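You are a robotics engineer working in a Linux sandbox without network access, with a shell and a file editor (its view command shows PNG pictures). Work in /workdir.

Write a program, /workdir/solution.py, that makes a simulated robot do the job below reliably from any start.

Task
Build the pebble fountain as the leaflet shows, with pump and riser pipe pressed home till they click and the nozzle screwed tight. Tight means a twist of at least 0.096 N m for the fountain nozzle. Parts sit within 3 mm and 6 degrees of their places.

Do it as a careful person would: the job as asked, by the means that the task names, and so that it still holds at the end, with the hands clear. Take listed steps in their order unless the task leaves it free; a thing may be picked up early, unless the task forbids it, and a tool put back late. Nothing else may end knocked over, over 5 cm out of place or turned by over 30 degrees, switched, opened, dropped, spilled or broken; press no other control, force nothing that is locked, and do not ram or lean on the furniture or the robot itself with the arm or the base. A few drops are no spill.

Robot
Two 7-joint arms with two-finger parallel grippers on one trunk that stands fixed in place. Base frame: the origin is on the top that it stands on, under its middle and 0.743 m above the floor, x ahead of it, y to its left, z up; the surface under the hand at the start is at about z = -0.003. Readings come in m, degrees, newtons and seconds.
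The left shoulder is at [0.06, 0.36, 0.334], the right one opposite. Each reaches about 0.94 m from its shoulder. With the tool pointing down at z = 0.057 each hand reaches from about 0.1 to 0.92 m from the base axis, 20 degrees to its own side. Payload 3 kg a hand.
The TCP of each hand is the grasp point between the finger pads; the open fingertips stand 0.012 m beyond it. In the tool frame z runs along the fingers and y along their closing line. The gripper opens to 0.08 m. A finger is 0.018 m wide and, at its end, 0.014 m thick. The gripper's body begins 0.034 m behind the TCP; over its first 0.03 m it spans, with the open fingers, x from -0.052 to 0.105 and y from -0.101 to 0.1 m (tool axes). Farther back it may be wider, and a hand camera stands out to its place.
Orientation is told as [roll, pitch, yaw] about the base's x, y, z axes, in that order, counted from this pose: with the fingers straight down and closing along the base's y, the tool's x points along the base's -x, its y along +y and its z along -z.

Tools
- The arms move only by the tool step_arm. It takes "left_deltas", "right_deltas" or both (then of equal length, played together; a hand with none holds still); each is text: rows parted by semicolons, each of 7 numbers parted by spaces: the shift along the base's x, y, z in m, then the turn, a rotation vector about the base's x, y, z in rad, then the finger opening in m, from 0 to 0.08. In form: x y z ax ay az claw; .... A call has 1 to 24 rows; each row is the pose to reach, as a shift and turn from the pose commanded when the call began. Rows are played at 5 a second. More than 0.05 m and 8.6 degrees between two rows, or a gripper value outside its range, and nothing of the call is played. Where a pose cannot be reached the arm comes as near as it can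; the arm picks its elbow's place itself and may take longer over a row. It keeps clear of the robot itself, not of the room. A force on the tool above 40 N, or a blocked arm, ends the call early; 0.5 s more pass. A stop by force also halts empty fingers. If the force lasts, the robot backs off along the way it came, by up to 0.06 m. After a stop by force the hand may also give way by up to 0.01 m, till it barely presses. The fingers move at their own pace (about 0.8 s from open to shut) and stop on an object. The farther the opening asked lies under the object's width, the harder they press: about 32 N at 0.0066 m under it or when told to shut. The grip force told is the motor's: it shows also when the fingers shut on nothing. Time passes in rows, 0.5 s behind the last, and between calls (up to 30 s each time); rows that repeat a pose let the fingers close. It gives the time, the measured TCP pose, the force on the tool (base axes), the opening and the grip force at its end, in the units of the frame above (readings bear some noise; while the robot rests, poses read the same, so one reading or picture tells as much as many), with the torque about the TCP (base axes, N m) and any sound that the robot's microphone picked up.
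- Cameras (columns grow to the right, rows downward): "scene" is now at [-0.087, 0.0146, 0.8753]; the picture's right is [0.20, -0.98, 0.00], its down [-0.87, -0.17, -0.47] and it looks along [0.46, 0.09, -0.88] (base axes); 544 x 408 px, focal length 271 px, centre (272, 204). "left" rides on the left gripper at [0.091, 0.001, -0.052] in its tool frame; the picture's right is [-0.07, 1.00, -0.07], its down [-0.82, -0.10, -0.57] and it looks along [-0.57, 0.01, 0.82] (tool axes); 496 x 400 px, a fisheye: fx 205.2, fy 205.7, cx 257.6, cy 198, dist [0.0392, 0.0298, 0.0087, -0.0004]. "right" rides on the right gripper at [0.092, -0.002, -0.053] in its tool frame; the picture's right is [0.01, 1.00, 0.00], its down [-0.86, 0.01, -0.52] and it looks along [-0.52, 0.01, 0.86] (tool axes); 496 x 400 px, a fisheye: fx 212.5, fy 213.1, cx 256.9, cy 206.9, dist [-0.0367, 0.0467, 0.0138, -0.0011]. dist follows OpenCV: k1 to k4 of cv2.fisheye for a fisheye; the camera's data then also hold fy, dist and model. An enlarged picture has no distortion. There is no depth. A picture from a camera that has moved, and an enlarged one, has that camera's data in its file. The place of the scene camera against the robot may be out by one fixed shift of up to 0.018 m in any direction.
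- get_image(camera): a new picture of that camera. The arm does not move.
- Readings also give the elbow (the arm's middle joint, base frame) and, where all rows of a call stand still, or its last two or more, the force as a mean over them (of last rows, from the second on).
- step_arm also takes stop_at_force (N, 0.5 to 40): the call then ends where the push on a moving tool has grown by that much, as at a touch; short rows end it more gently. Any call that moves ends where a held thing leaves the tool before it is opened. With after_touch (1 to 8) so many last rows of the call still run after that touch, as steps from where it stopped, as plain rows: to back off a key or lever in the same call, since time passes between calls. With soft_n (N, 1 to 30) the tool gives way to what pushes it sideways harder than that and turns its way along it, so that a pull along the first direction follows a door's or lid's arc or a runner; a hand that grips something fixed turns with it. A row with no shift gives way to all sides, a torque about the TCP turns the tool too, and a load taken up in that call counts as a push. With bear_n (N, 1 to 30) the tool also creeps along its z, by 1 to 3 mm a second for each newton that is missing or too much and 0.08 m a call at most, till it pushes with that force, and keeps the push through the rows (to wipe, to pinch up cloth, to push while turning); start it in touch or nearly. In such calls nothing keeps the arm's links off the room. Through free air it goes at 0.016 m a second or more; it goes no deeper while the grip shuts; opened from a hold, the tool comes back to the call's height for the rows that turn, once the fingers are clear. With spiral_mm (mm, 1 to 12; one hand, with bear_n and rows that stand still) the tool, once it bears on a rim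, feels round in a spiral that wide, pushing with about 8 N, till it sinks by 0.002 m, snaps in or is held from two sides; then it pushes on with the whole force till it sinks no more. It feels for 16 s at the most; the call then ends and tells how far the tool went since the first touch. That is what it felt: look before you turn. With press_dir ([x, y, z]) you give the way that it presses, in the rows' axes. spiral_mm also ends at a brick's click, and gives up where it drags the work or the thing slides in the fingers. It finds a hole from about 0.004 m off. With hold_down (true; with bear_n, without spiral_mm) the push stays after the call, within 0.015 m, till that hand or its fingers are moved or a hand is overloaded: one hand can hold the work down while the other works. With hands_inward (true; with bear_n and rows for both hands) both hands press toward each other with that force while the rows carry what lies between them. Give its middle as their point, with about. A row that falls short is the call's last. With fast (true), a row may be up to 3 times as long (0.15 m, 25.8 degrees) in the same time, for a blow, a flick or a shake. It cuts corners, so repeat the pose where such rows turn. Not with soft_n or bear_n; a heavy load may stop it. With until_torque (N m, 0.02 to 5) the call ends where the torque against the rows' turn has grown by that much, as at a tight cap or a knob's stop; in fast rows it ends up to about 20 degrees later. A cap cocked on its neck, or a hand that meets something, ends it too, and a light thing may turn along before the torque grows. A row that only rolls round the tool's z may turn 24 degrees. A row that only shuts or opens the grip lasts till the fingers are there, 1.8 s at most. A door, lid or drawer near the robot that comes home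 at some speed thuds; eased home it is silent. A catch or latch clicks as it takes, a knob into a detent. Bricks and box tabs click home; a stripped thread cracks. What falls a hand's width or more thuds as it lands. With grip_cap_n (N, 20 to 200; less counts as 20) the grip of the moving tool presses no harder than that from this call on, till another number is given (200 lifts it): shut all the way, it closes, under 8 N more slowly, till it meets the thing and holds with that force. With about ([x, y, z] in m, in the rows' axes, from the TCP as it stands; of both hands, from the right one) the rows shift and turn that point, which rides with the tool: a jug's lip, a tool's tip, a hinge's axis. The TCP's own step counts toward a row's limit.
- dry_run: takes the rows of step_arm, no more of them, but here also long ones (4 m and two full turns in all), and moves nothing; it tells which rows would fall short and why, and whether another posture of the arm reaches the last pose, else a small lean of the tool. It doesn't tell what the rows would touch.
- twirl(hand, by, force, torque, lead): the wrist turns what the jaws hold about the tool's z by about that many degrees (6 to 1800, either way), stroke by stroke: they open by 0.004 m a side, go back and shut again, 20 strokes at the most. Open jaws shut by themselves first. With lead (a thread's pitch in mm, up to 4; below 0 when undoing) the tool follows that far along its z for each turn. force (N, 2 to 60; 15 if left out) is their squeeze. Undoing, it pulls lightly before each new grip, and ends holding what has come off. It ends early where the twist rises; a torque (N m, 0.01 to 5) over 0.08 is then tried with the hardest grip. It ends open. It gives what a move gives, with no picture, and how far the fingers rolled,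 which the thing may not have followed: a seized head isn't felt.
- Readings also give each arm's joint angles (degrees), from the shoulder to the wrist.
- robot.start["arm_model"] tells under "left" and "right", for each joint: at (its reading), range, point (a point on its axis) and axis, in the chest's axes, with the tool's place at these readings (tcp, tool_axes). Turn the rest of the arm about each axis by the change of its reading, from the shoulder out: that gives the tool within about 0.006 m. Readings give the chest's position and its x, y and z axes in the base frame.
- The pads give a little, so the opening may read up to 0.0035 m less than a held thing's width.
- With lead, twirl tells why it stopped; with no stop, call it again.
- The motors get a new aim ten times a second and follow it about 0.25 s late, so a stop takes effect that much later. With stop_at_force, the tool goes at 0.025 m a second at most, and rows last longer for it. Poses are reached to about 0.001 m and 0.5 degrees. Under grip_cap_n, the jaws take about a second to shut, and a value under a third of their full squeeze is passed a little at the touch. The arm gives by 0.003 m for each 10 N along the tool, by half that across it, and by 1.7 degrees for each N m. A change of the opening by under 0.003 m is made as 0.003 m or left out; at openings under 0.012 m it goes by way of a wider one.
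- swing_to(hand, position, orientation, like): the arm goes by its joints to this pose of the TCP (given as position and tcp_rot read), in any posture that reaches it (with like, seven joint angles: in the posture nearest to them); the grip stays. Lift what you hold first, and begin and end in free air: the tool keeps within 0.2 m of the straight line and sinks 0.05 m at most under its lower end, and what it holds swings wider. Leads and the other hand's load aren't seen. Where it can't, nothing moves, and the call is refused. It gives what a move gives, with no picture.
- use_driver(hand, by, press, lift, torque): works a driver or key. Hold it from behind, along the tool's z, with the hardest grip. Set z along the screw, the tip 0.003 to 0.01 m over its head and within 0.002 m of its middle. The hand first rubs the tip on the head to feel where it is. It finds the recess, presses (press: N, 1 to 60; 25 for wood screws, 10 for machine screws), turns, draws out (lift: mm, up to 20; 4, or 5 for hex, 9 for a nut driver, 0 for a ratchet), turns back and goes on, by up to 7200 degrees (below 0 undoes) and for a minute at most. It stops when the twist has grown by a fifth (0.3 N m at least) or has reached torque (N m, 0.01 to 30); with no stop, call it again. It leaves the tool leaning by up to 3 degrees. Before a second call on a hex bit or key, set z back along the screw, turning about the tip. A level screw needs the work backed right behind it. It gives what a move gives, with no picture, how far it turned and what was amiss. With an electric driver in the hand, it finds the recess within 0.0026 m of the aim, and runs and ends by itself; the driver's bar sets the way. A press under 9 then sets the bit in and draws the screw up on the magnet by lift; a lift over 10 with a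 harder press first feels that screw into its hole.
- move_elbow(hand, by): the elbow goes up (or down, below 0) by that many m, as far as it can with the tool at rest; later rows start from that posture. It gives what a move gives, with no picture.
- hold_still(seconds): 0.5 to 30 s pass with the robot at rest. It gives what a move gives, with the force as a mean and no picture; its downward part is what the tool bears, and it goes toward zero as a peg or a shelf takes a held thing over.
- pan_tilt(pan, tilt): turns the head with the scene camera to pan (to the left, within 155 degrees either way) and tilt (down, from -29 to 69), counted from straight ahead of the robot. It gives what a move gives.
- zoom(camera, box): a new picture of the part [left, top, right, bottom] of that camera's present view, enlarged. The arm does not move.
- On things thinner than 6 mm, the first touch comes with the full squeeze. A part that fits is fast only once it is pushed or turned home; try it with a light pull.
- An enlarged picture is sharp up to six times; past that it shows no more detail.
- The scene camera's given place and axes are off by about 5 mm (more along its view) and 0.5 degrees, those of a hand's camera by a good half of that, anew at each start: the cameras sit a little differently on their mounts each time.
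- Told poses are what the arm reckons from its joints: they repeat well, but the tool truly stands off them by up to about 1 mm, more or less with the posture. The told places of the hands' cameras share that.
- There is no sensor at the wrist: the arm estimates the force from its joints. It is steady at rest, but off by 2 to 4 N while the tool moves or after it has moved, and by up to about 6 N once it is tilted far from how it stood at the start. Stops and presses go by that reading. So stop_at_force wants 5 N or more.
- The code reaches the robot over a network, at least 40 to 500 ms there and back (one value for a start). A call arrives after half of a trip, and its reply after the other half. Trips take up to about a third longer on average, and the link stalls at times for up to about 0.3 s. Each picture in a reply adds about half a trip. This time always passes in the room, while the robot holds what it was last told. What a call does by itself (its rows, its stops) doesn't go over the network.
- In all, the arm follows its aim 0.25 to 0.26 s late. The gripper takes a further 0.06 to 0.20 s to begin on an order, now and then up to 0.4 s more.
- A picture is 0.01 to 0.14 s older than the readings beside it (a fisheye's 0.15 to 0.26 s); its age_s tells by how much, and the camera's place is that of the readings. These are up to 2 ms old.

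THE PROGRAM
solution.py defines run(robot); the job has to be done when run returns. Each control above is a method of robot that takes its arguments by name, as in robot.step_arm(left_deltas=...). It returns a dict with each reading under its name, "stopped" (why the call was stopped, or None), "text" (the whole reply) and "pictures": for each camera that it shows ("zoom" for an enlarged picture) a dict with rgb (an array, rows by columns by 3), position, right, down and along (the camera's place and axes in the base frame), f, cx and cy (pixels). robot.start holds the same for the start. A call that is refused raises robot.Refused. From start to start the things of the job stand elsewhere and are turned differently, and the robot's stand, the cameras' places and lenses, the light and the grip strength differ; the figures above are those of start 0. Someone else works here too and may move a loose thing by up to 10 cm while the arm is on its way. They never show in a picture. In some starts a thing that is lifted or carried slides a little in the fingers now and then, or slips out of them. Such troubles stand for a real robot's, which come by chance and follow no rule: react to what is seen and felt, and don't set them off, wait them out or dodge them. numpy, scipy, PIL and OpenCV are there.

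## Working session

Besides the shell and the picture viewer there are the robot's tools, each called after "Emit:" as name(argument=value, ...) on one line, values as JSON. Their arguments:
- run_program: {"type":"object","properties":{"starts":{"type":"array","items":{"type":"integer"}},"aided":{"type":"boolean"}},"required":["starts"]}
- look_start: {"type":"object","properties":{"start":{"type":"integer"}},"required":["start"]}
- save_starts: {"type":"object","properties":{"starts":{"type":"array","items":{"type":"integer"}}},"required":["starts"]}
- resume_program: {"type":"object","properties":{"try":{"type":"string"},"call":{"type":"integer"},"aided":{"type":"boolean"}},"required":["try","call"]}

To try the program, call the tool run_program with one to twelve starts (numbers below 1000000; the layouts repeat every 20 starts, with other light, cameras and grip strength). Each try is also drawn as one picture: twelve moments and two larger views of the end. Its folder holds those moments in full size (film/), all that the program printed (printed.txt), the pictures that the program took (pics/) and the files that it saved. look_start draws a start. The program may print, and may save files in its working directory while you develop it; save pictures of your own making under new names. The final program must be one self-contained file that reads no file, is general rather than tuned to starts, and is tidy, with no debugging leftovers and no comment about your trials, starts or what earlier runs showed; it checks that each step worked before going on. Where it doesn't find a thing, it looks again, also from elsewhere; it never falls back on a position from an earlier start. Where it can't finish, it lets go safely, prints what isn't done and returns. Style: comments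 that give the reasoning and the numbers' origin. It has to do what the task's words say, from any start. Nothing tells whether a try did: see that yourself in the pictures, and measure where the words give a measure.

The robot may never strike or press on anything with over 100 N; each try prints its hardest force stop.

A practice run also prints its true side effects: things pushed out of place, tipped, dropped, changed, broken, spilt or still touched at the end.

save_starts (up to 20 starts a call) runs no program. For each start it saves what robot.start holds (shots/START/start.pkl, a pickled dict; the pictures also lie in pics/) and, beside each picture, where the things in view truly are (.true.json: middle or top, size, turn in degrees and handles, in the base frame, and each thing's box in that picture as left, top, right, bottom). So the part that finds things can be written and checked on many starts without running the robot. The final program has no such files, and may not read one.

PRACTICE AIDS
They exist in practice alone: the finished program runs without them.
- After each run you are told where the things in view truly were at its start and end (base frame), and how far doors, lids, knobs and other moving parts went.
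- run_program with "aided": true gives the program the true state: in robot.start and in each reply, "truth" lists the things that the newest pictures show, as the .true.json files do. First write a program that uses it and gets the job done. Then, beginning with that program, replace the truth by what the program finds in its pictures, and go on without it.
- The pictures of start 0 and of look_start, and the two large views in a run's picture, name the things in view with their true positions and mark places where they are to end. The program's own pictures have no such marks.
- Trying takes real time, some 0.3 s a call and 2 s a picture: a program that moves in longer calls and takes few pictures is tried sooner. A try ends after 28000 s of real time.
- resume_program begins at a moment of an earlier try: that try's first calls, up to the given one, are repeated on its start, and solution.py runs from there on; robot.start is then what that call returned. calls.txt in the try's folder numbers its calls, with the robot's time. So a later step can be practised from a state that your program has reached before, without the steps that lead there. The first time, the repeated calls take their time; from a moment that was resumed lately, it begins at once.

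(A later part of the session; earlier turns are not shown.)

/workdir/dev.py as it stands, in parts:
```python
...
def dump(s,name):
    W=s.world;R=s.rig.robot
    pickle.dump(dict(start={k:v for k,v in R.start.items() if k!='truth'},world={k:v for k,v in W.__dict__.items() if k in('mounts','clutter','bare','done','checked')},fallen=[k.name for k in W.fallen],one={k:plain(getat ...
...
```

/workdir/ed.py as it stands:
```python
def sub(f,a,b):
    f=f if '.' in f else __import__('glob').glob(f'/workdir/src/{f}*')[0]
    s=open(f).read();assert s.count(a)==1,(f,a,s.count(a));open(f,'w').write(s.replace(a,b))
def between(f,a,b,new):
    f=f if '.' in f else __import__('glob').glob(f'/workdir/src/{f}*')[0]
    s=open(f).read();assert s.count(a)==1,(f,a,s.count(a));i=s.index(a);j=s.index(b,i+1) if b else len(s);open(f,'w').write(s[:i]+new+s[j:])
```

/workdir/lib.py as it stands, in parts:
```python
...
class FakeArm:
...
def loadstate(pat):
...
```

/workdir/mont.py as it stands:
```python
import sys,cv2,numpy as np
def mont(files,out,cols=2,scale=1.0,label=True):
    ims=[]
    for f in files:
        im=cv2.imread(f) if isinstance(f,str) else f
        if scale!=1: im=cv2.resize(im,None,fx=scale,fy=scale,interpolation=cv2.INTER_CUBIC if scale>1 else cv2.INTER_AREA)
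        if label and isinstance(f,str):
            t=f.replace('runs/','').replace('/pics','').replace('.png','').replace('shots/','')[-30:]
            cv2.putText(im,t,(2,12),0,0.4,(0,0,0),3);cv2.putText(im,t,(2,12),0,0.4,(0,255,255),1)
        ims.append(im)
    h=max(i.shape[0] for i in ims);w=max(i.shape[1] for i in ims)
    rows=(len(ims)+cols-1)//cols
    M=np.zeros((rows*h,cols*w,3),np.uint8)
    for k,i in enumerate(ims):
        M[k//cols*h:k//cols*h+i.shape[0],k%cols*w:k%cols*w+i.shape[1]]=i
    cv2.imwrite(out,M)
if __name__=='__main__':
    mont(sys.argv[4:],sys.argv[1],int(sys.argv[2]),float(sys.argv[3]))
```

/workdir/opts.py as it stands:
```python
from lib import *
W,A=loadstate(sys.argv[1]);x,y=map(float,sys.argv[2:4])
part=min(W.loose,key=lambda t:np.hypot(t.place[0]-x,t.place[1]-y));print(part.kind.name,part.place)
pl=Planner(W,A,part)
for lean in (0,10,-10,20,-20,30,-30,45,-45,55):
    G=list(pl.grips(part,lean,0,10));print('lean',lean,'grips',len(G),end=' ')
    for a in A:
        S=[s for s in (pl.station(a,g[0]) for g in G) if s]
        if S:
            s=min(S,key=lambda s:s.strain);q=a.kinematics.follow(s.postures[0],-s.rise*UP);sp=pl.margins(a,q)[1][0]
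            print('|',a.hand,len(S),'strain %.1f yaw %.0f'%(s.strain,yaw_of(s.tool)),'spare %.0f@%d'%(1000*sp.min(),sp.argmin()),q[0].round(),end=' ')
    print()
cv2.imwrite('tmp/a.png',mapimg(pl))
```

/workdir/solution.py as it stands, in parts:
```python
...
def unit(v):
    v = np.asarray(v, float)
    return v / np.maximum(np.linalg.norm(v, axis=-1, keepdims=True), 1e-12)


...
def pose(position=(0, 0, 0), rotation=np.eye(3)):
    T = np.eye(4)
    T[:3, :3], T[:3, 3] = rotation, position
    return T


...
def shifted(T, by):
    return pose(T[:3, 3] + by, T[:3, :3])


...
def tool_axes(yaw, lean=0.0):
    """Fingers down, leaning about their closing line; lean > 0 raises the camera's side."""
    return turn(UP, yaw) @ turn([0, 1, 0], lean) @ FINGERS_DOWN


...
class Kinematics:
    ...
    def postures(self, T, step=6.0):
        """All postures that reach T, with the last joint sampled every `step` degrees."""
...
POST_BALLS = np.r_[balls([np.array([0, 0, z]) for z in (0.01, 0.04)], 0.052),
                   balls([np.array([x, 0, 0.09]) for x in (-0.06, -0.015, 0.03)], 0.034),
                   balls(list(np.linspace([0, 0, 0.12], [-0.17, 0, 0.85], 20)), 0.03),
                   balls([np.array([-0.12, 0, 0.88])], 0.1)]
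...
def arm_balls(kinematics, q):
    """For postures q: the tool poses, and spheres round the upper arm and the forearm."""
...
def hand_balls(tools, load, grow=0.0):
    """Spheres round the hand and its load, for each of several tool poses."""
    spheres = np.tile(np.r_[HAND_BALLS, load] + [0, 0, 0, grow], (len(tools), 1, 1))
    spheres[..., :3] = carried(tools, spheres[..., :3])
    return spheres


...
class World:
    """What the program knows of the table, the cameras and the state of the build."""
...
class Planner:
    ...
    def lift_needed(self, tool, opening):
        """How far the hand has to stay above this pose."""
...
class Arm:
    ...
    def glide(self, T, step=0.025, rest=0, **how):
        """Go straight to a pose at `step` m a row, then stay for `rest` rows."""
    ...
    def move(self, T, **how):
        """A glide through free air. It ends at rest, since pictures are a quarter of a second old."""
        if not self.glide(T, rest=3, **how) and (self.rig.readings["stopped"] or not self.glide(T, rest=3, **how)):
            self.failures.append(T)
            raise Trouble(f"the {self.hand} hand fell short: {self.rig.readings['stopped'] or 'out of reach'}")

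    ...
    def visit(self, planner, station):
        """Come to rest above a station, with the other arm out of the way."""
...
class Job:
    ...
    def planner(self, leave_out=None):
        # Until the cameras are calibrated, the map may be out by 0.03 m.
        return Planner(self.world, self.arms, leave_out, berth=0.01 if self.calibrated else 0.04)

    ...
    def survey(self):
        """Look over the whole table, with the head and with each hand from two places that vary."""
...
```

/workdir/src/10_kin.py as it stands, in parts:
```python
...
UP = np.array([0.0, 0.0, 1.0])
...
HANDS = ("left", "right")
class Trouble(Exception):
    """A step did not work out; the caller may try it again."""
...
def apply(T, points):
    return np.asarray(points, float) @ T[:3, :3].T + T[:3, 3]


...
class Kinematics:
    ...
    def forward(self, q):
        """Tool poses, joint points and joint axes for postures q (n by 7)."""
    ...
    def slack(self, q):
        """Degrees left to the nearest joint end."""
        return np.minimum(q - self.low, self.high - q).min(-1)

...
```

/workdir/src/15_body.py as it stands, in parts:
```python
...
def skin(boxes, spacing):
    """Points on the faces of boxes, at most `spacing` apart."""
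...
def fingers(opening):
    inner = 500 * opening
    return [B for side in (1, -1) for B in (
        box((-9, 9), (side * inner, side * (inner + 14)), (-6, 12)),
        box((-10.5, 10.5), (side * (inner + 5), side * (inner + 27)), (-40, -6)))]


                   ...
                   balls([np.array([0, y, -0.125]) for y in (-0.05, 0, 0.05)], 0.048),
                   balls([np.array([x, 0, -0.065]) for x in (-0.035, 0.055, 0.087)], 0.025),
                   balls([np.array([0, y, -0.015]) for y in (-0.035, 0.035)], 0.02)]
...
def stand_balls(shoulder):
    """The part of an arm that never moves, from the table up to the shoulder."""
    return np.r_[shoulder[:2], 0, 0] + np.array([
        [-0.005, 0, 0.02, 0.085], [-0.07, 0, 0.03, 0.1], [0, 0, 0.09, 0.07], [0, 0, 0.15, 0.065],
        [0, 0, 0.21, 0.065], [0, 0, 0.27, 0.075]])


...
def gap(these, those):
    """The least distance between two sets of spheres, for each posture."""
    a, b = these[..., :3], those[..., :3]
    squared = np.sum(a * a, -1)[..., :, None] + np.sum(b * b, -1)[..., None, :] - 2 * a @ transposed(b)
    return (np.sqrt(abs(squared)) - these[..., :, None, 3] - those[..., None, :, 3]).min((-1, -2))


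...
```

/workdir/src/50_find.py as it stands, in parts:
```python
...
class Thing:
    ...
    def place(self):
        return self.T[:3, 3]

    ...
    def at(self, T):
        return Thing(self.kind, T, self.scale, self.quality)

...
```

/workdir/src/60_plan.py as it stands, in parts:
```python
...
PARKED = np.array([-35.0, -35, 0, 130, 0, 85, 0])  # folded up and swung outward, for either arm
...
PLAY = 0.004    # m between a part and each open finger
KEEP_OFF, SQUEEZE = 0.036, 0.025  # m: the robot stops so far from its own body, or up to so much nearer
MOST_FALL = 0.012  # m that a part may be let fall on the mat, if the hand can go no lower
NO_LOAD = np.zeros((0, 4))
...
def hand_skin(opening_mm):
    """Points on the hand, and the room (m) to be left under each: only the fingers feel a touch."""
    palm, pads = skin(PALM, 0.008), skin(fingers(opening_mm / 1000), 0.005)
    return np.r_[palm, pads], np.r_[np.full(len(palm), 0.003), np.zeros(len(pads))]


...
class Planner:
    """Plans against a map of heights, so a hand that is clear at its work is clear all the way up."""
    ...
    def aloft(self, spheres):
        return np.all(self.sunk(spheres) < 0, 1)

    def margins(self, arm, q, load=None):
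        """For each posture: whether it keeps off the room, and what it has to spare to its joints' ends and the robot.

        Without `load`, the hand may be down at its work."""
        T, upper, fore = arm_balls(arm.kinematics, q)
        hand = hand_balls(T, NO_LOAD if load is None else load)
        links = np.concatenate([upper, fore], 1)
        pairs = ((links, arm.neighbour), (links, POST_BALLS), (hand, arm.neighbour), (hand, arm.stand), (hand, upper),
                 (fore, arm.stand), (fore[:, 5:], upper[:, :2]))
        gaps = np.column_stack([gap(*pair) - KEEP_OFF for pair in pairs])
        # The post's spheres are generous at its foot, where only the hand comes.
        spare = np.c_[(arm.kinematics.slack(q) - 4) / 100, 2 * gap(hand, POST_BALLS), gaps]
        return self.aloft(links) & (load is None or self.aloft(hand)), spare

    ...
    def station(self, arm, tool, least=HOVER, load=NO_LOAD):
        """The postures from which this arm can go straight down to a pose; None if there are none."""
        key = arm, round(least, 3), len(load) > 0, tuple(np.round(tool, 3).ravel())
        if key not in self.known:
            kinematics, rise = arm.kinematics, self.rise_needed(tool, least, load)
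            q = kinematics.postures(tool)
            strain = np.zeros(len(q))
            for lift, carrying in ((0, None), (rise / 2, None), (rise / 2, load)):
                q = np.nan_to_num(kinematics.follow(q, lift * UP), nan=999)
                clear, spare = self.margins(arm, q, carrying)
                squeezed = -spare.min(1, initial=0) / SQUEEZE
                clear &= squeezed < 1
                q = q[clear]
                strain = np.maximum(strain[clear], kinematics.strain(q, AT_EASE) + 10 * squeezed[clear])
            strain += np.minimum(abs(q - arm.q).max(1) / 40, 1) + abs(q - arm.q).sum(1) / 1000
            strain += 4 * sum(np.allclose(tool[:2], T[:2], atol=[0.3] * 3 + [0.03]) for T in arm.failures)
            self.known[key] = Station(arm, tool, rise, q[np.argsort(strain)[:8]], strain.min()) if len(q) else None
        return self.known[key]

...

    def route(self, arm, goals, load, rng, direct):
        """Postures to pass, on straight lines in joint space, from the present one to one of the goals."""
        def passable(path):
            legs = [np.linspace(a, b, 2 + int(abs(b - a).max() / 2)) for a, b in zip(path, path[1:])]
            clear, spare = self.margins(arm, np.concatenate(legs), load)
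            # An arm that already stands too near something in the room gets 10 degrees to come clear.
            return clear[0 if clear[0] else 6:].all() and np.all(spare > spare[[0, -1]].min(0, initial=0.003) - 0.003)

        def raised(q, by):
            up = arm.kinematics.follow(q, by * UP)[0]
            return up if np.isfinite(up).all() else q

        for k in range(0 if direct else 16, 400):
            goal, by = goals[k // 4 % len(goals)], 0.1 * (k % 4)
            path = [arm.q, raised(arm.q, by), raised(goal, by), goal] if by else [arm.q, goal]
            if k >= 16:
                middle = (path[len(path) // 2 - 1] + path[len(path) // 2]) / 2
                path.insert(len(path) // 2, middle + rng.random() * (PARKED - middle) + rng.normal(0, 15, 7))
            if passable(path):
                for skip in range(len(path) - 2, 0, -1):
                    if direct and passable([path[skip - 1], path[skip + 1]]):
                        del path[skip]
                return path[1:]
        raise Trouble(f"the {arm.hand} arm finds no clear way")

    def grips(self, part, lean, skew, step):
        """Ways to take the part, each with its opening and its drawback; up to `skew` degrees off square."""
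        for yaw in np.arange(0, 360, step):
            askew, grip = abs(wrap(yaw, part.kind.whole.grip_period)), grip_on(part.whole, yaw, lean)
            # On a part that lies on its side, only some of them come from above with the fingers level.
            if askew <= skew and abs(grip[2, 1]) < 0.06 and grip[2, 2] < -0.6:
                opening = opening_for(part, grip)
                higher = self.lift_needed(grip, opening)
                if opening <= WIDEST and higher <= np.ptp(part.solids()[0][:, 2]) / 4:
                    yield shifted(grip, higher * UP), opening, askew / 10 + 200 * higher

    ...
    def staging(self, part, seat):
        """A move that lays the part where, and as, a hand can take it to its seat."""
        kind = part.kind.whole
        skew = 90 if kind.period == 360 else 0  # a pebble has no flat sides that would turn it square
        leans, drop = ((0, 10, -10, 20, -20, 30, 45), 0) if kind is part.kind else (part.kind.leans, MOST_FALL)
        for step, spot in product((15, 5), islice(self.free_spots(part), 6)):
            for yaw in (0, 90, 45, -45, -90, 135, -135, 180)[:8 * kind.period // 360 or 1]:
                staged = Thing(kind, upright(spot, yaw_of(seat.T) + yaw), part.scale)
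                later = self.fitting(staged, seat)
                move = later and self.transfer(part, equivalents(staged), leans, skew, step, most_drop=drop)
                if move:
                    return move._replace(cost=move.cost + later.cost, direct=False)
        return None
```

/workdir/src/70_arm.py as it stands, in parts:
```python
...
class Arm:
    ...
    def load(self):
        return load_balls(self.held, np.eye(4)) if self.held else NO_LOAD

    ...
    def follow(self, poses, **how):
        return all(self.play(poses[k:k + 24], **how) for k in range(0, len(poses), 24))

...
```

View /workdir/tmp/a.png

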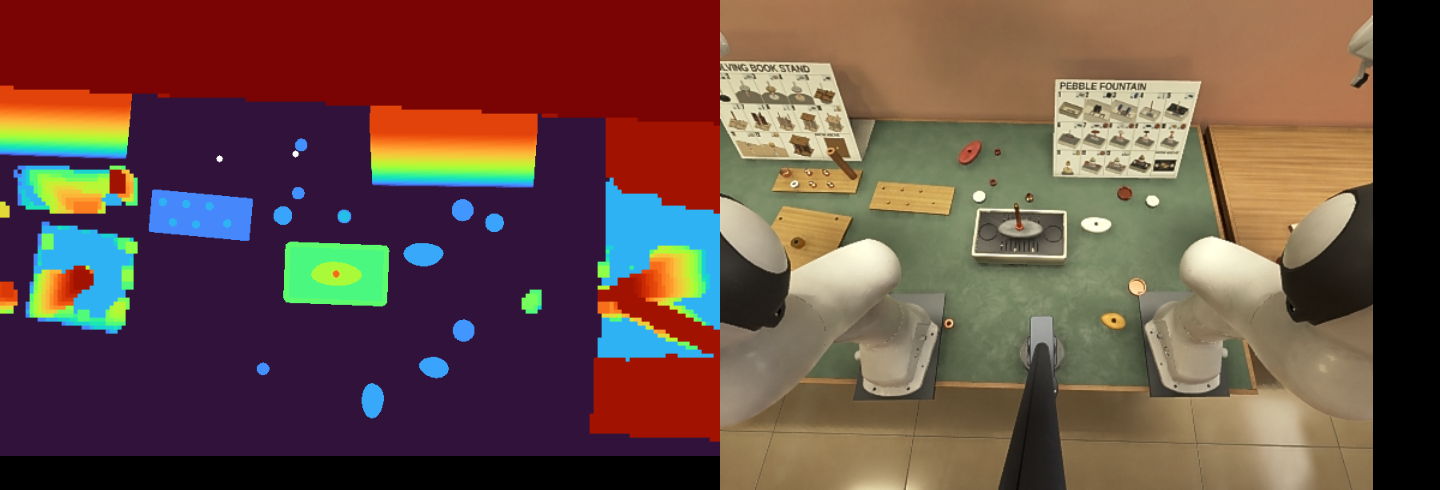

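```bash
cd /workdir && cat > tmp/e.py <<'E'
from ed import *
between('60','    def route(self, arm, goals','    def grips(self','''    def passable(self, arm, path, load):
        """Whether straight lines in joint space through some postures are clear, and nowhere tighter than their ends."""
        legs = [np.linspace(a, b, 2 + int(abs(b - a).max() / 2)) for a, b in zip(path, path[1:])]
        clear, spare = self.margins(arm, np.concatenate(legs), load)
        # An arm that already stands too near something in the room gets 10 degrees to come clear.
        clear[:6] |= not clear[0]
        return clear.all() and np.all(spare > spare[[0, -1]].min(0, initial=0.003) - 0.003)

    def ways(self, arm, goals, load, rng, direct):
        """Paths to try: straight, then over the top, then along two trees that grow from both ends."""
        def moved(q, by):
            there = arm.kinematics.follow(q, by)[0]
            return there if np.isfinite(there).all() else q

        for goal, by in product(goals[:4 * direct], (0, 0.1, 0.2, 0.3)):
            yield [arm.q, moved(arm.q, by * UP), moved(goal, by * UP), goal]
        trees = [[arm.q]], [[goal] for goal in goals]
        for k in range(600):
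            tree, other = trees[k % 2], trees[1 - k % 2]
            branch = tree[rng.integers(len(tree))]
            if rng.random() < 0.5:
                q = moved(branch[-1], rng.normal([0.03, 0, 0.05], 0.07))
            else:
                q = branch[-1] + rng.random() * (PARKED + rng.normal(0, 40, 7) - branch[-1])
            clear, spare = self.margins(arm, q, load)
            if clear[0] and spare.min() > 0 and self.passable(arm, [branch[-1], q], load):
                tree.append(branch + [q])
                nearest = min(other, key=lambda branch: np.linalg.norm(branch[-1] - q))
                yield (tree[-1] + nearest[::-1])[::-1 if k % 2 else 1]

    def route(self, arm, goals, load, rng, direct):
        """Postures to pass from the present one to one of the goals."""
        for path in self.ways(arm, goals, load, rng, direct):
            if self.passable(arm, path, load):
                for skip in range(len(path) - 2, 0, -1):
                    if direct and self.passable(arm, [path[skip - 1], path[skip + 1]], load):
                        del path[skip]
                return path[1:]
        raise Trouble(f"the {arm.hand} arm finds no clear way")

''')
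sub('60','(0, 10, -10, 20, -20, 30, 45)','(0, 10, -10, 20, -20, 30, -30, 45)')
E
./py tmp/e.py; cat > tmp/x.py <<'E'
from lib import *
rng=np.random.default_rng(0)
for st,x,y in (('040*73/t602',.04,.23),('040*71/t757',.076,.24)):
  W,A=loadstate(st);part=min(W.loose,key=lambda t:np.hypot(t.place[0]-x,t.place[1]-y));pl=Planner(W,A,part)
  for lean in (-20,-30,45):
    for a in A:
        a.q=PARKED
        S=[s for s in (pl.station(a,g[0]) for g in pl.grips(part,lean,0,15)) if s]
        for s in S[:3]:
            t=time.time()
            try: r=len(pl.route(a,s.postures,NO_LOAD,rng,True))
            except Trouble: r='XX'
            print(lean,a.hand[0],r,'%.1f'%(time.time()-t),end='; ')
  print()
E
./py tmp/x.py
```

```text
-20 l 2 0.4; -20 r 2 0.2; -20 r 4 0.6; -20 r 4 1.2; -30 r 3 0.2; -30 r 3 0.6; -30 r 3 0.4; 45 l 2 0.1; 45 r 3 0.8; 45 r 4 1.0; 45 r 3 0.7; 
-20 l 2 1.7; -20 l 2 0.4; -20 r 2 0.2; -20 r 2 0.2; -30 r 3 0.2; -30 r 2 0.2; -30 r 3 0.2; 45 r 3 0.3; 45 r 2 0.3; 45 r 1 0.0; 
```

```bash
cd /workdir && cat > e5.py <<'E'

import json,time,pickle
def run(robot):
    t0=time.time();job=Job(robot)
    for _ in range(3):
        try: job.survey();break
        except Trouble as t: print(t)
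    W=job.world;rng=np.random.default_rng(int(1e4*abs(W.basin.place[1])));OUT=[];bad=0
    start={k:v for k,v in robot.start.items() if k!='pictures'}
    def nearest(arm,q):
        T,u,fo=arm_balls(arm.kinematics,q);hb=hand_balls(T,NO_LOAD)[0];u=u[0];fo=fo[0];out=[]
        for n,(A,B) in enumerate(((hb,POST_BALLS),(hb,arm.neighbour),(hb,arm.stand),(hb,u),(fo,POST_BALLS),(fo,arm.neighbour),(fo,arm.stand),(fo[5:],u[:2]))):
            d=np.linalg.norm(A[:,None,:3]-B[None,:,:3],axis=2)-A[:,None,3]-B[None,:,3];i,j=np.unravel_index(d.argmin(),d.shape)
            out.append((d.min(),n,unit(B[j,:3]-A[i,:3])))
        return min(out,key=first)
    n=0
    while time.time()-t0<1500:
        arm=job.arms[n//12%2];pl=job.planner();want=rng.choice([0,1,1,1,2,2,3,4,5,6,7]);st=None
        for _ in range(150):
            c=[0,0] if want in(0,4) else arm.neighbour[2,:2] if want in(1,5) else arm.stand[2,:2]
            a=rng.uniform(-2,2);r=rng.uniform(.07,.3);lean=rng.choice([0,0,10,-10,20,-20,30,-30,45,45])
            T=pose([c[0]+r*np.cos(a),c[1]+r*np.sin(a),W.table+rng.choice([.022,.022,.04,.1])],tool_axes(rng.uniform(0,360),lean))
            if pl.lift_needed(T,.08)>0: continue
            s=pl.station(arm,T,.01)
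            if not s: continue
            g,k,d=nearest(arm,arm.kinematics.follow(s.postures[0],-s.rise*UP))
            d=unit(d*[1,1,0])
            if k==want and (.02 if k==0 else .036)<g<.055 and all(pl.lift_needed(shifted(T,d*x),o)==0 for x in(.02,.04,.06) for o in (.03,.08)): st=s;break
        if not st: continue
        n+=1;arm.opening=rng.choice([.03,.03,.08])
        try:
            arm.visit(pl,st);arm.move(T)
        except Trouble as t: bad+=1;continue
        free=arm.q;d=unit(nearest(arm,arm.q)[2]*[1,1,0])
        arm.glide(shifted(T,.068*d),.003,stop_at_force=10)
        why=[v for k,v in job.rig.readings.items() if 'reach' in k]
        OUT.append((arm.hand,free,arm.q,arm.width,[a.q for a in job.arms],why,job.rig.readings['stopped']))
        pickle.dump((start,OUT),open('body.pkl','wb'))
        arm.glide(T,.01);arm.failures.clear()
    print(len(OUT),bad)
E
(echo "import os;os.environ['OPENBLAS_NUM_THREADS']='1'";cat src/*.py | grep -v '#DEV'; cat e5.py) > solution.py
```

```text
(no output)
```

Emit:
run_program(starts=[71,73,75])

```text
start 71: the program ran to its end; ended at 3046 s after 1347 calls; force stops 1, the hardest at 40 N; side effects: none; picture: runs/042_start71/film.png
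truly, at the start (base frame, m): fountain basin middle [0.314, 0.058, 0.024], turned -92.0 degrees; filter cartridge middle [0.45, -0.109, 0.009], turned 92.0 degrees; filter cartridge middle [0.187, -0.029, 0.009], turned -93.0 degrees; fountain deck middle [0.281, 0.336, 0.002], turned -89.0 degrees; candle cup middle [0.172, -0.26, -0.001], turned 153.0 degrees; tea light middle [0.461, 0.192, 0.0], turned -29.0 degrees; candle cup middle [0.474, -0.259, -0.001], turned 142.0 degrees; tea light middle [0.442, -0.339, 0.0], turned 160.0 degrees; grey pebble middle [0.328, -0.257, 0.001], turned -84.0 degrees; spacer ring middle [0.571, 0.408, -0.002], turned -141.0 degrees; red pebble middle [0.199, -0.145, 0.001], turned -92.0 degrees; spacer ring middle [0.517, 0.153, -0.002], turned -147.0 degrees; white pebble middle [0.362, -0.161, 0.001], turned -92.0 degrees; spacer ring middle [0.076, 0.241, -0.002], turned 141.0 degrees; black pebble middle [0.226, -0.428, 0.001], turned 147.0 degrees; spacer ring middle [0.638, 0.145, -0.002], turned -122.0 degrees
truly, at the end (base frame, m): fountain basin middle [0.314, 0.058, 0.024], turned -92.0 degrees; filter cartridge middle [0.45, -0.109, 0.009], turned 92.0 degrees; filter cartridge middle [0.187, -0.029, 0.009], turned -93.0 degrees; fountain deck middle [0.277, 0.336, 0.002], turned -90.0 degrees; candle cup middle [0.172, -0.26, -0.001], turned 153.0 degrees; tea light middle [0.461, 0.192, 0.0], turned -29.0 degrees; candle cup middle [0.474, -0.259, -0.001], turned 142.0 degrees; tea light middle [0.442, -0.339, 0.0], turned 160.0 degrees; grey pebble middle [0.328, -0.257, 0.001], turned -84.0 degrees; red pebble middle [0.199, -0.145, 0.001], turned -92.0 degrees; spacer ring middle [0.517, 0.153, -0.002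], turned -147.0 degrees; white pebble middle [0.362, -0.161, 0.001], turned -92.0 degrees; spacer ring middle [0.076, 0.241, -0.002], turned 141.0 degrees; black pebble middle [0.226, -0.428, 0.001], turned 147.0 degrees; spacer ring middle [0.638, 0.145, -0.002], turned -122.0 degrees; yellow pebble middle [0.08, -0.186, 0.0], turned -105.0 degrees
147 3

start 73: the program ran to its end; ended at 3050 s after 1407 calls; force stops 1, the hardest at 62 N; side effects: none; picture: runs/042_start73/film.png
truly, at the start (base frame, m): fountain basin middle [0.337, 0.098, 0.027], turned -79.0 degrees; filter cartridge middle [0.14, 0.057, 0.012], turned -32.0 degrees; filter cartridge middle [0.223, 0.096, 0.012], turned 128.0 degrees; fountain deck middle [0.222, 0.373, 0.005], turned -85.0 degrees; candle cup middle [0.431, -0.154, 0.001], turned -94.0 degrees; tea light middle [0.486, 0.02, 0.003], turned 30.0 degrees; candle cup middle [0.455, -0.094, 0.001], turned -103.0 degrees; tea light middle [0.501, -0.279, 0.003], turned 105.0 degrees; grey pebble middle [0.169, -0.198, 0.004], turned 103.0 degrees; red pebble middle [0.317, -0.095, 0.004], turned 8.0 degrees; spacer ring middle [0.462, 0.136, 0.001], turned 6.0 degrees; white pebble middle [0.386, -0.295, 0.003], turned 103.0 degrees; spacer ring middle [0.556, 0.337, 0.001], turned -141.0 degrees; black pebble middle [0.278, -0.191, 0.003], turned -105.0 degrees; spacer ring middle [0.636, 0.277, 0.001], turned 1.0 degrees; yellow pebble middle [0.333, -0.334, 0.003], turned 148.0 degrees
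truly, at the end (base frame, m): fountain basin middle [0.337, 0.098, 0.027], turned -79.0 degrees; filter cartridge middle [0.14, 0.057, 0.012], turned -32.0 degrees; filter cartridge middle [0.223, 0.096, 0.012], turned 128.0 degrees; fountain deck middle [0.219, 0.375, 0.005], turned -87.0 degrees; candle cup middle [0.431, -0.154, 0.001], turned -94.0 degrees; tea light middle [0.486, 0.02, 0.003], turned 30.0 degrees; candle cup middle [0.455, -0.094, 0.001], turned -103.0 degrees; tea light middle [0.501, -0.279, 0.003], turned 105.0 degrees; grey pebble middle [0.169, -0.198, 0.004], turned 103.0 degrees; spacer ring middle [0.04, 0.227, 0.001], turned 7.0 degrees; red pebble middle [0.317, -0.095, 0.004], turned 8.0 degrees; spacer ring middle [0.462, 0.136, 0.001], turned 6.0 degrees; white pebble middle [0.386, -0.295, 0.003], turned 103.0 degrees; black pebble middle [0.278, -0.191, 0.003], turned -105.0 degrees; yellow pebble middle [0.335, -0.337, 0.003], turned 151.0 degrees; fountain pump middle [0.168, -0.001, 0.015], turned 31.0 degrees
161 1

start 75: the program ran to its end; ended at 3031 s after 1338 calls; force stops 1, the hardest at 44 N; side effects: none; picture: runs/042_start75/film.png
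truly, at the start (base frame, m): fountain basin middle [0.423, -0.178, 0.025], turned 178.0 degrees; filter cartridge middle [0.204, -0.137, 0.011], turned 161.0 degrees; filter cartridge middle [0.113, -0.123, 0.011], turned 24.0 degrees; fountain deck middle [0.22, 0.12, 0.004], turned 24.0 degrees; candle cup middle [0.211, -0.532, 0.001], turned -168.0 degrees; tea light middle [0.509, -0.574, 0.002], turned 157.0 degrees; candle cup middle [0.507, -0.352, 0.001], turned -151.0 degrees; tea light middle [0.496, -0.449, 0.002], turned -156.0 degrees; grey pebble middle [0.496, -0.684, 0.003], turned -74.0 degrees; spacer ring middle [0.581, -0.012, 0.0], turned -157.0 degrees; red pebble middle [0.393, -0.337, 0.003], turned -67.0 degrees; spacer ring middle [0.194, -0.214, 0.0], turned 128.0 degrees; white pebble middle [0.157, -0.628, 0.003], turned 173.0 degrees; spacer ring middle [0.628, -0.172, 0.0], turned -155.0 degrees; black pebble middle [0.336, -0.474, 0.003], turned -104.0 degrees; spacer ring middle [0.438, 0.0, 0.01], turned 69.0 degrees
truly, at the end (base frame, m): fountain basin middle [0.423, -0.178, 0.025], turned 178.0 degrees; filter cartridge middle [0.204, -0.137, 0.011], turned 161.0 degrees; filter cartridge middle [0.113, -0.121, 0.011], turned 25.0 degrees; fountain deck middle [0.172, 0.104, 0.004], turned 10.0 degrees; candle cup middle [0.507, -0.352, 0.001], turned -151.0 degrees; tea light middle [0.496, -0.449, 0.002], turned -156.0 degrees; grey pebble middle [0.496, -0.684, 0.003], turned -74.0 degrees; spacer ring middle [0.581, -0.012, 0.0], turned -157.0 degrees; red pebble middle [0.393, -0.337, 0.003], turned -67.0 degrees; spacer ring middle [0.194, -0.214, 0.0], turned 128.0 degrees; spacer ring middle [0.628, -0.172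, 0.0], turned -155.0 degrees; black pebble middle [0.336, -0.474, 0.003], turned -104.0 degrees; spacer ring middle [0.438, 0.0, 0.01], turned 69.0 degrees; yellow pebble middle [0.268, -0.357, 0.002], turned 171.0 degrees; fountain pump middle [0.237, -0.443, 0.014], turned 109.0 degrees; riser pipe middle [0.455, 0.183, 0.09], turned -39.0 degrees
155 3
```

```bash
cd /workdir && head -3 runs/042_start73/calls.txt; grep -i -h "stop\|force" runs/042*/calls.txt | head -5; ls runs/042_start73; cat > bodyfit.py <<'E'
from lib import *
from collections import defaultdict
S=[]
for f in glob.glob('runs/042*/body.pkl'):
    start,OUT=pickle.load(open(f,'rb'));A={h:FakeArm(start,h) for h in HANDS}
    for h,free,q,w,qs,why,stopped in OUT:
        if stopped and __name__=='__main__': print(f[5:16],h,stopped[:90],A[h].kinematics.forward(q)[0][0,:3,3])
        why=why[0] if why else ''
        S.append((A[h],q,w,'body' if 'body' in why else 'other' if 'other' in why else 'self' if 'meet' in why else ''))
        S.append((A[h],free,w,''))
def pairs(a,q):
    T,u,fo=arm_balls(a.kinematics,q);hb=hand_balls(T,NO_LOAD)[0];u=u[0];fo=fo[0];out=[]
    for nm,A,B in (('hand-post',hb,POST_BALLS),('hand-oth',hb,a.neighbour),('hand-stand',hb,a.stand),('hand-up',hb,u),('fore-post',fo,POST_BALLS),('fore-oth',fo,a.neighbour),('fore-stand',fo,a.stand),('fore5-up',fo[5:],u[:2]),('up-post',u,POST_BALLS)):
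        d=np.linalg.norm(A[:,None,:3]-B[None,:,:3],axis=2)-A[:,None,3]-B[None,:,3];i,j=np.unravel_index(d.argmin(),d.shape)
        out.append((round(1000*d.min()),nm,int(i),int(j)))
    return sorted(out)
if __name__=='__main__':
    R=defaultdict(lambda:([],[]))
    for a,q,w,why in S:
        P=pairs(a,q)
        if why: R[P[0][1:]][0].append(P[0][0])
        for p in P[bool(why):]: R[p[1:]][1].append(p[0])
    for k in sorted(R):
        if R[k][0] or min(R[k][1])<20: print(*k,sorted(R[k][0]),'free',min(R[k][1],default=''))
E
./py bodyfit.py | tr -d ','
```

```text
1 1.0 s step_arm
2 1.9 s step_arm
3 4.6 s swing_to
body.pkl
calls.txt
film
film.png
pics
printed.txt
solution.py
042_start73 right stopped in row 2 (right hand): the force on the tool passed its limit at 62 N (the reading [0.24 0.35 0.03]
042_start73 right stopped in row 23 (right hand): the arm was blocked (arm near the robot's body); the comma [ 0.1  -0.07  0.03]
042_start73 right stopped in row 23 (right hand): the arm was blocked (arm near the robot's body); the comma [0.01 0.18 0.03]
042_start73 left stopped in row 18 (left hand): the arm was blocked (arm near the robot's body); the comman [ 0.02 -0.21  0.09]
042_start75 right stopped in row 21 (right hand): the arm was blocked (arm near the robot's body); the comma [0.09 0.18 0.03]
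042_start75 left stopped in row 23 (left hand): the arm was blocked (arm near the robot's body); the comman [ 0.11 -0.14  0.03]
042_start75 left stopped in row 17 (left hand): the arm was blocked (arm near the robot's body); the comman [0.22 0.17 0.09]
042_start75 left stopped in row 18 (left hand): the arm was blocked (arm near the robot's body); the comman [0.15 0.17 0.03]
042_start71 right stopped in row 11 (right hand): the arm was blocked (arm near the robot's body); the comma [ 0.24 -0.18  0.09]
042_start71 right stopped in row 17 (left hand): the arm was blocked (arm near the other arm); the commanded [0.28 0.39 0.09]
fore-oth 5 3 [48] free 61
fore-oth 5 4 [9] free 83
fore-oth 5 5 [5] free 
fore-oth 5 7 [7 9 11 13 13 15 17 18 19 20 23 24 25 27 35] free 4
fore-oth 6 3 [37] free 39
fore-oth 6 4 [3 5] free 
fore-oth 6 5 [5] free 
fore-oth 6 6 [3 7 10 14 15 15 15 17 18 18 25 28 29 29 33] free 8
fore-oth 7 7 [-9 5 14 18] free 2
fore-oth 8 6 [13 14] free 26
fore-oth 11 7 [22] free 38
fore-oth 14 6 [19 28 29] free 19
fore-oth 14 7 [6 11 15 19 20 35] free 22
fore-post 1 14 [] free -11
fore-post 1 15 [] free 19
fore-post 4 13 [] free 18
fore-post 5 6 [2] free -14
fore-post 5 7 [] free -37
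fore-post 5 8 [] free -29
fore-post 5 9 [-6] free -9
fore-post 6 6 [] free -9
fore-post 6 7 [] free -10
fore-post 6 8 [-17 -5] free -48
fore-post 6 9 [-3] free -9
fore-post 6 10 [] free 2
fore-post 7 11 [-39 -36] free 23
fore-post 8 11 [] free -22
fore-post 9 12 [] free -25
fore-post 10 10 [] free -33
fore-post 10 11 [] free -23
fore-post 11 8 [] free -2
fore-post 12 4 [] free -21
fore-post 12 5 [] free 6
fore-post 12 6 [] free 15
fore-post 12 7 [] free -5
fore-post 14 7 [] free -18
fore-post 14 8 [-24] free 27
fore-post 14 9 [] free -21
fore-stand 5 3 [] free 9
fore-stand 5 5 [] free 8
fore-stand 6 5 [5 16] free 4
fore-stand 7 5 [] free -5
fore-stand 8 5 [] free 9
fore-stand 14 3 [17] free 86
fore-stand 14 4 [27 33] free 24
fore-stand 14 5 [-1 11 13 19 21 32] free 21
fore5-up 2 0 [-22 -18 -4 5 8] free -22
fore5-up 2 1 [-14 8 15 36] free -53
fore5-up 3 0 [-7 -5 -4 11 13 17] free -54
fore5-up 3 1 [-27 -21 13] free -22
fore5-up 9 0 [11 11 14 16 17 19 19 23 28 36] free 15
fore5-up 9 1 [7 9 14 17 18 19 20 24 39] free 7
hand-oth 0 0 [17] free 43
hand-oth 0 1 [16] free 28
hand-oth 0 2 [14 15 15 17 19 19 19 20 21 21 21 22 22 23 23 23 24 25 26 26 26 26 29 29] free 20
hand-oth 0 3 [22 24 25 25 25 25 26 26 27 27 28 29 31 31 31 33 35] free 25
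hand-oth 4 0 [15 19 20 26 26 30] free 39
hand-oth 4 1 [9 11] free 37
hand-oth 4 2 [18 18 18 20 20 21 21 22 22 24 25 25 28] free 15
hand-oth 4 3 [22 23 23 24 24 25 26 27 29 30 30 32 33] free 18
hand-oth 8 2 [28 34 36 37] free 28
hand-oth 10 2 [30 32 32 33 33 34 34 34 34 34 35 35 35 36] free 30
hand-oth 10 3 [7 33 33 34 34] free 24
hand-oth 10 4 [-3 2 3 4 4 9 14 22 28 30] free 29
hand-oth 11 0 [21 26 32] free 40
hand-oth 11 2 [47] free 48
hand-oth 12 0 [21 29 31 32] free 23
hand-post 0 2 [-29] free 29
hand-post 0 4 [-28] free -41
hand-post 0 6 [-26] free -23
hand-post 4 1 [-7] free 0
hand-post 4 2 [] free 16
hand-post 4 4 [-31 -10] free -41
hand-post 4 6 [-26 -16] free -30
hand-post 5 6 [] free 5
hand-post 6 4 [] free -16
hand-post 7 6 [] free -26
hand-post 8 1 [-11] free 21
hand-post 8 4 [-18] free -20
hand-post 8 5 [] free -9
hand-post 8 6 [-16] free -6
hand-post 10 1 [-2] free -4
hand-post 10 4 [-37 -29 -14 -14 -13] free -31
hand-post 10 5 [-14] free 20
hand-post 10 6 [] free 16
hand-post 11 1 [] free 0
hand-post 11 4 [-25 -24] free -17
hand-post 12 1 [] free -5
hand-post 12 4 [-27 -16] free 26
hand-stand 0 0 [15 20] free 40
hand-stand 0 1 [-12 -11 -9 -7 -3 3 18] free 4
hand-stand 0 2 [9 9 14 15 16 18 18 18 18 19 20 21 21 21 21 23 24 24 25 29 31] free 26
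hand-stand 0 3 [13 27 27] free 23
hand-stand 4 0 [14 22 27] free 30
hand-stand 4 1 [-6 -6 -2 0 1 1] free -3
hand-stand 4 2 [10 13 14 17 18 21 22 22 22 23 24 26 26] free 19
hand-stand 4 3 [16 16 19 22 22 24 24 26 27 30] free 16
hand-stand 5 2 [22] free 17
hand-stand 7 3 [] free 19
hand-stand 7 4 [] free 15
hand-stand 8 2 [22 29 30 30 36 38] free 40
hand-stand 10 1 [2 13 15 18] free 15
hand-stand 10 2 [23 23 26 29 29 30 30 33 33 34 34 35 35 35 35] free 31
hand-stand 10 3 [7 31 32 33 35 35] free 31
```

```bash
cd /workdir && cat > tmp/x.py <<'E'
from bodyfit import *
for f in glob.glob('runs/042*/body.pkl'):
    start,OUT=pickle.load(open(f,'rb'));A={h:FakeArm(start,h) for h in HANDS}
    for h,free,q,w,qs,why,stopped in OUT:
        P=pairs(A[h],q)
        if stopped: print('blocked',P[:2],qs[h=='left'].round() if 'other' in stopped else '')
        elif why and 'meet' in why[0] and (P[0][1][:4]=='hand' and P[0][2]>10 or P[0][0]>37): print(P[:2],w)
print([(p,w) for a,q,w,why in S if not why for p in pairs(a,q) if p[1] in('hand-oth','hand-stand') and p[2]>10 and p[0]<36])
E
./py tmp/x.py | tr -d ",'"
```

```text
blocked [(19 fore-oth 6 6) (48 hand-oth 0 2)] 
[(26 hand-oth 11 0) (31 fore-oth 6 6)] 0.0301
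[(-27 hand-post 12 4) (39 fore-post 12 6)] 0.0303
blocked [(-29 fore-post 5 8) (6 hand-post 8 4)] 
blocked [(-9 fore-post 6 6) (33 hand-oth 10 1)] 
[(48 fore-oth 5 3) (59 hand-oth 5 2)] 0.0298
[(47 hand-oth 11 2) (102 fore-oth 12 6)] 0.0797
[(21 hand-oth 12 0) (41 fore-oth 5 7)] 0.0296
[(-24 hand-post 11 4) (-5 fore-post 12 7)] 0.0796
[(29 hand-oth 12 0) (57 fore-oth 6 6)] 0.0299
blocked [(-8 fore-post 5 7) (46 hand-oth 4 3)] 
[(31 hand-oth 12 0) (71 fore-oth 12 3)] 0.0301
blocked [(-6 fore-post 6 6) (22 hand-post 10 1)] 
[(32 hand-oth 11 0) (49 fore-post 7 8)] 0.0797
blocked [(-13 fore-post 5 8) (20 hand-post 0 4)] 
blocked [(9 fore5-up 2 0) (59 hand-up 5 0)] 
blocked [(0 fore5-up 2 0) (8 fore-stand 5 5)] 
[(38 hand-stand 8 2) (65 fore-stand 12 2)] 0.0298
[(-16 hand-post 12 4) (59 fore-post 12 4)] 0.08
[(21 hand-oth 11 0) (34 fore-oth 5 7)] 0.0302
[(32 hand-oth 12 0) (70 fore-oth 5 7)] 0.0799
[(-25 hand-post 11 4) (52 fore-post 12 4)] 0.0301
[(39 fore5-up 9 1) (40 hand-stand 7 2)] 0.0304
blocked [(16 fore5-up 3 1) (61 hand-up 7 1)] 
blocked [(8 fore-oth 6 6) (45 hand-oth 0 3)] [-34. -35.  -1. 130.  -0.  85.   0.]
[]
```

```bash
cd /workdir && cat > tmp/x.py <<'E'
from bodyfit import *
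R=np.full((12,7),999)
for a,q,w,why in S:
    T=a.kinematics.forward(q)[0][0];P=apply(T,hand_skin(round(1000*w))[0]);F=apply(T,skin(fingers(w),.005))
    for c in (a.stand[2],a.neighbour[2]):
        d=P[:,:2]-c[:2];r=np.hypot(*d.T);az=abs(np.degrees(np.arctan2(d[:,1],d[:,0])))
        ok=(P[:,2]<.24)
        np.minimum.at(R,((P[ok,2]/.02).astype(int),np.rint(az[ok]/22.5).astype(int).clip(0,6)),(1000*r[ok]).astype(int))
        p=pairs(a,q)[0]
        if why and p[1]=='hand-oth' and p[2]>10 and r.min()<.2: k=r.argmin();print(p,w,'tcp',(1000*(T[:3,3]-np.r_[c[:2],0])).round(),'finger r %.0f'%(1000*np.hypot(*(F[:,:2]-c[:2]).T).min()),'nearest r %.0f z %.0f'%(1000*r[k],1000*P[k,2]))
print(R,a.stand[2],a.neighbour[2])
E
./py tmp/x.py | tr -d ",'"
```

```text
(26 hand-oth 11 0) 0.0301 tcp [134.   1.  35.] finger r 104 nearest r 101 z 124
(47 hand-oth 11 2) 0.0797 tcp [ 100. -112.   94.] finger r 105 nearest r 105 z 92
(21 hand-oth 12 0) 0.0296 tcp [136.   5.  16.] finger r 105 nearest r 100 z 56
(29 hand-oth 12 0) 0.0299 tcp [125. -31.  34.] finger r 107 nearest r 98 z 97
(31 hand-oth 12 0) 0.0301 tcp [  50. -119.   33.] finger r 112 nearest r 101 z 95
(32 hand-oth 11 0) 0.0797 tcp [ 86. 113.  34.] finger r 111 nearest r 101 z 91
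(21 hand-oth 11 0) 0.0302 tcp [ 59. 120.  34.] finger r 103 nearest r 100 z 74
(32 hand-oth 12 0) 0.0799 tcp [91. 95. 33.] finger r 108 nearest r 101 z 95
[[104 113 103  94  92 134 160]
 [101  98 102 101  94  95 117]
 [ 93  88  89  89  86  89 103]
 [ 86  82  87  80  79  83 103]
 [ 85  84  87  76  71  79 104]
 [ 83  85  83  71  67  73  95]
 [ 75  78  78  78  73  75  94]
 [ 79  79  76  78  78  75  93]
 [ 71  69  70  73  71  75 101]
 [ 66  69  68  67  66  73 110]
 [ 83  66  73  67  67  94 117]
 [ 90  65  76  68  66 106 123]] [0.06 0.36 0.09 0.07] [ 0.06 -0.36  0.09  0.07]
```

```bash
cd /workdir && cat > tmp/e.py <<'E'
from ed import *
sub('15','for x in (-0.035, 0.055, 0.087)], 0.025)','for x in (-0.035, 0.055, 0.087)], 0.033)')
sub('15','''[-0.005, 0, 0.02, 0.085], [-0.07, 0, 0.03, 0.1], [0, 0, 0.09, 0.07], [0, 0, 0.15, 0.065],
        [0, 0, 0.21, 0.065], [0, 0, 0.27, 0.075]])''','''[-0.005, 0, 0.03, 0.075], [-0.07, 0, 0.03, 0.085], [0, 0, 0.09, 0.068], [0, 0, 0.145, 0.066],
        [0, 0, 0.21, 0.06], [0, 0, 0.27, 0.073]])''')
sub('60','KEEP_OFF, SQUEEZE = 0.036, 0.025','KEEP_OFF, SQUEEZE = 0.033, 0.017')
between('60','        pairs = ((links, arm.neighbour)','        return self.aloft(links)','''        pairs = ((links, arm.neighbour), (hand, arm.neighbour), (hand, arm.stand), (hand, upper), (fore, arm.stand),
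                 (fore[:, 5:], upper[:, :2]))
        # The robot goes right up to the post, whose spheres are generous at its foot, where only the hand comes.
        gaps = [gap(*pair) for pair in pairs] + [gap(links, POST_BALLS) + 0.006, gap(hand, POST_BALLS) + 0.026]
        spare = np.c_[(arm.kinematics.slack(q) - 4) / 100, np.column_stack(gaps) - KEEP_OFF]
''')
sub('60','strain += 4 * sum(','strain += 8 * sum(')
E
./py tmp/e.py; cat > tmp/x.py <<'E'
from bodyfit import *
R=defaultdict(list)
for a,q,w,why in S:
    P=pairs(a,q)
    if why: R[P[0][1]].append(P[0][0])
for k,v in R.items(): print(k,len(v),np.percentile(v,[5,25,50,75,95]))
E
./py tmp/x.py; ./py opts.py '040*71/t757' .076 .24 | grep '|';./py opts.py '040*73/t692' .09 .22 | grep '|'; cp tmp/wb/w40.pkl tmp/wb/w44.pkl tmp/; cat t8.py
```

```text
fore-oth 48 [ 5.35 10.75 15.   19.25 31.6 ]
hand-post 23 [-36.4 -26.5 -24.  -19.  -10.4]
fore-stand 9 [ 3.4 13.  17.  23.  35.6]
hand-stand 100 [ 7.95 17.   23.   26.   31.  ]
hand-oth 123 [ 6.5 23.  26.  28.5 32. ]
fore5-up 36 [-21.25   2.75  13.    18.25  27.  ]
fore-post 7 [-38.1 -30.   -6.   -4.    0.5]
lean -30 grips 36 | right 7 strain 8.5 yaw -60 spare -10@2 [ 54.  47.  29. 126.  -5. -10. -44.] 
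lean -20 grips 36 | left 1 strain 13.5 yaw -60 spare -11@3 [  81.   30.   -9.  158. -145.  -15.  -23.] | right 5 strain 7.7 yaw -70 spare -7@2 [ 55.  46.  27. 119. -73.   7.  34.] 
lean -30 grips 36 | right 7 strain 4.1 yaw -70 spare 4@2 [  29.   65.   52.  118. -114.   22.   52.] 
lean 45 grips 36 | right 5 strain 7.6 yaw 120 spare -6@2 [ 51.  50.  39. 111. 144.   7. -14.] 
exec(open('lib.py').read())
from multiprocessing import Pool
cv2.setNumThreads(1)
def one(s):
    W,A=loadworld(s);t=time.time();out=[];ims=[]
    for i,st in enumerate(STEPS):
        W.done=i;seat=W.seated(st);c=[p for p in W.loose if p.kind is st[0]]
        m=None
        for tag,how in (('','fitting'),('S','staging')):
            for p in c:
                pl=Planner(W,A,p);m=getattr(pl,how)(p,seat)
                if m: break
            if m: break
        if m: out.append(tag+m.take.arm.hand[0]+'%.0f'%(180-tilt_of(m.take.tool))+':%.0f'%m.cost)
        else:
            out.append('XX'+st[0].name[:4]);im=mapimg(Planner(W,A)).copy();u=np.array([1100-1-100,700-1-50])-((p.place[:2]-MAP_FROM)/FINE)[::-1]
            im=cv2.getRectSubPix(im,(200,200),tuple(u));cv2.putText(im,'%d %s'%(s,p.kind.name),(5,15),0,.5,(255,255,255));ims.append(im)
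        W.loose.remove(p)
    print(s,'%.0fs'%(time.time()-t),' '.join(out),flush=True);return ims
with Pool(2) as p: ims=sum(p.map(one,[int(a) for a in sys.argv[1:]] or STARTS,1),[])
if ims: mont(ims,'tmp/a.png',7,.9)
```

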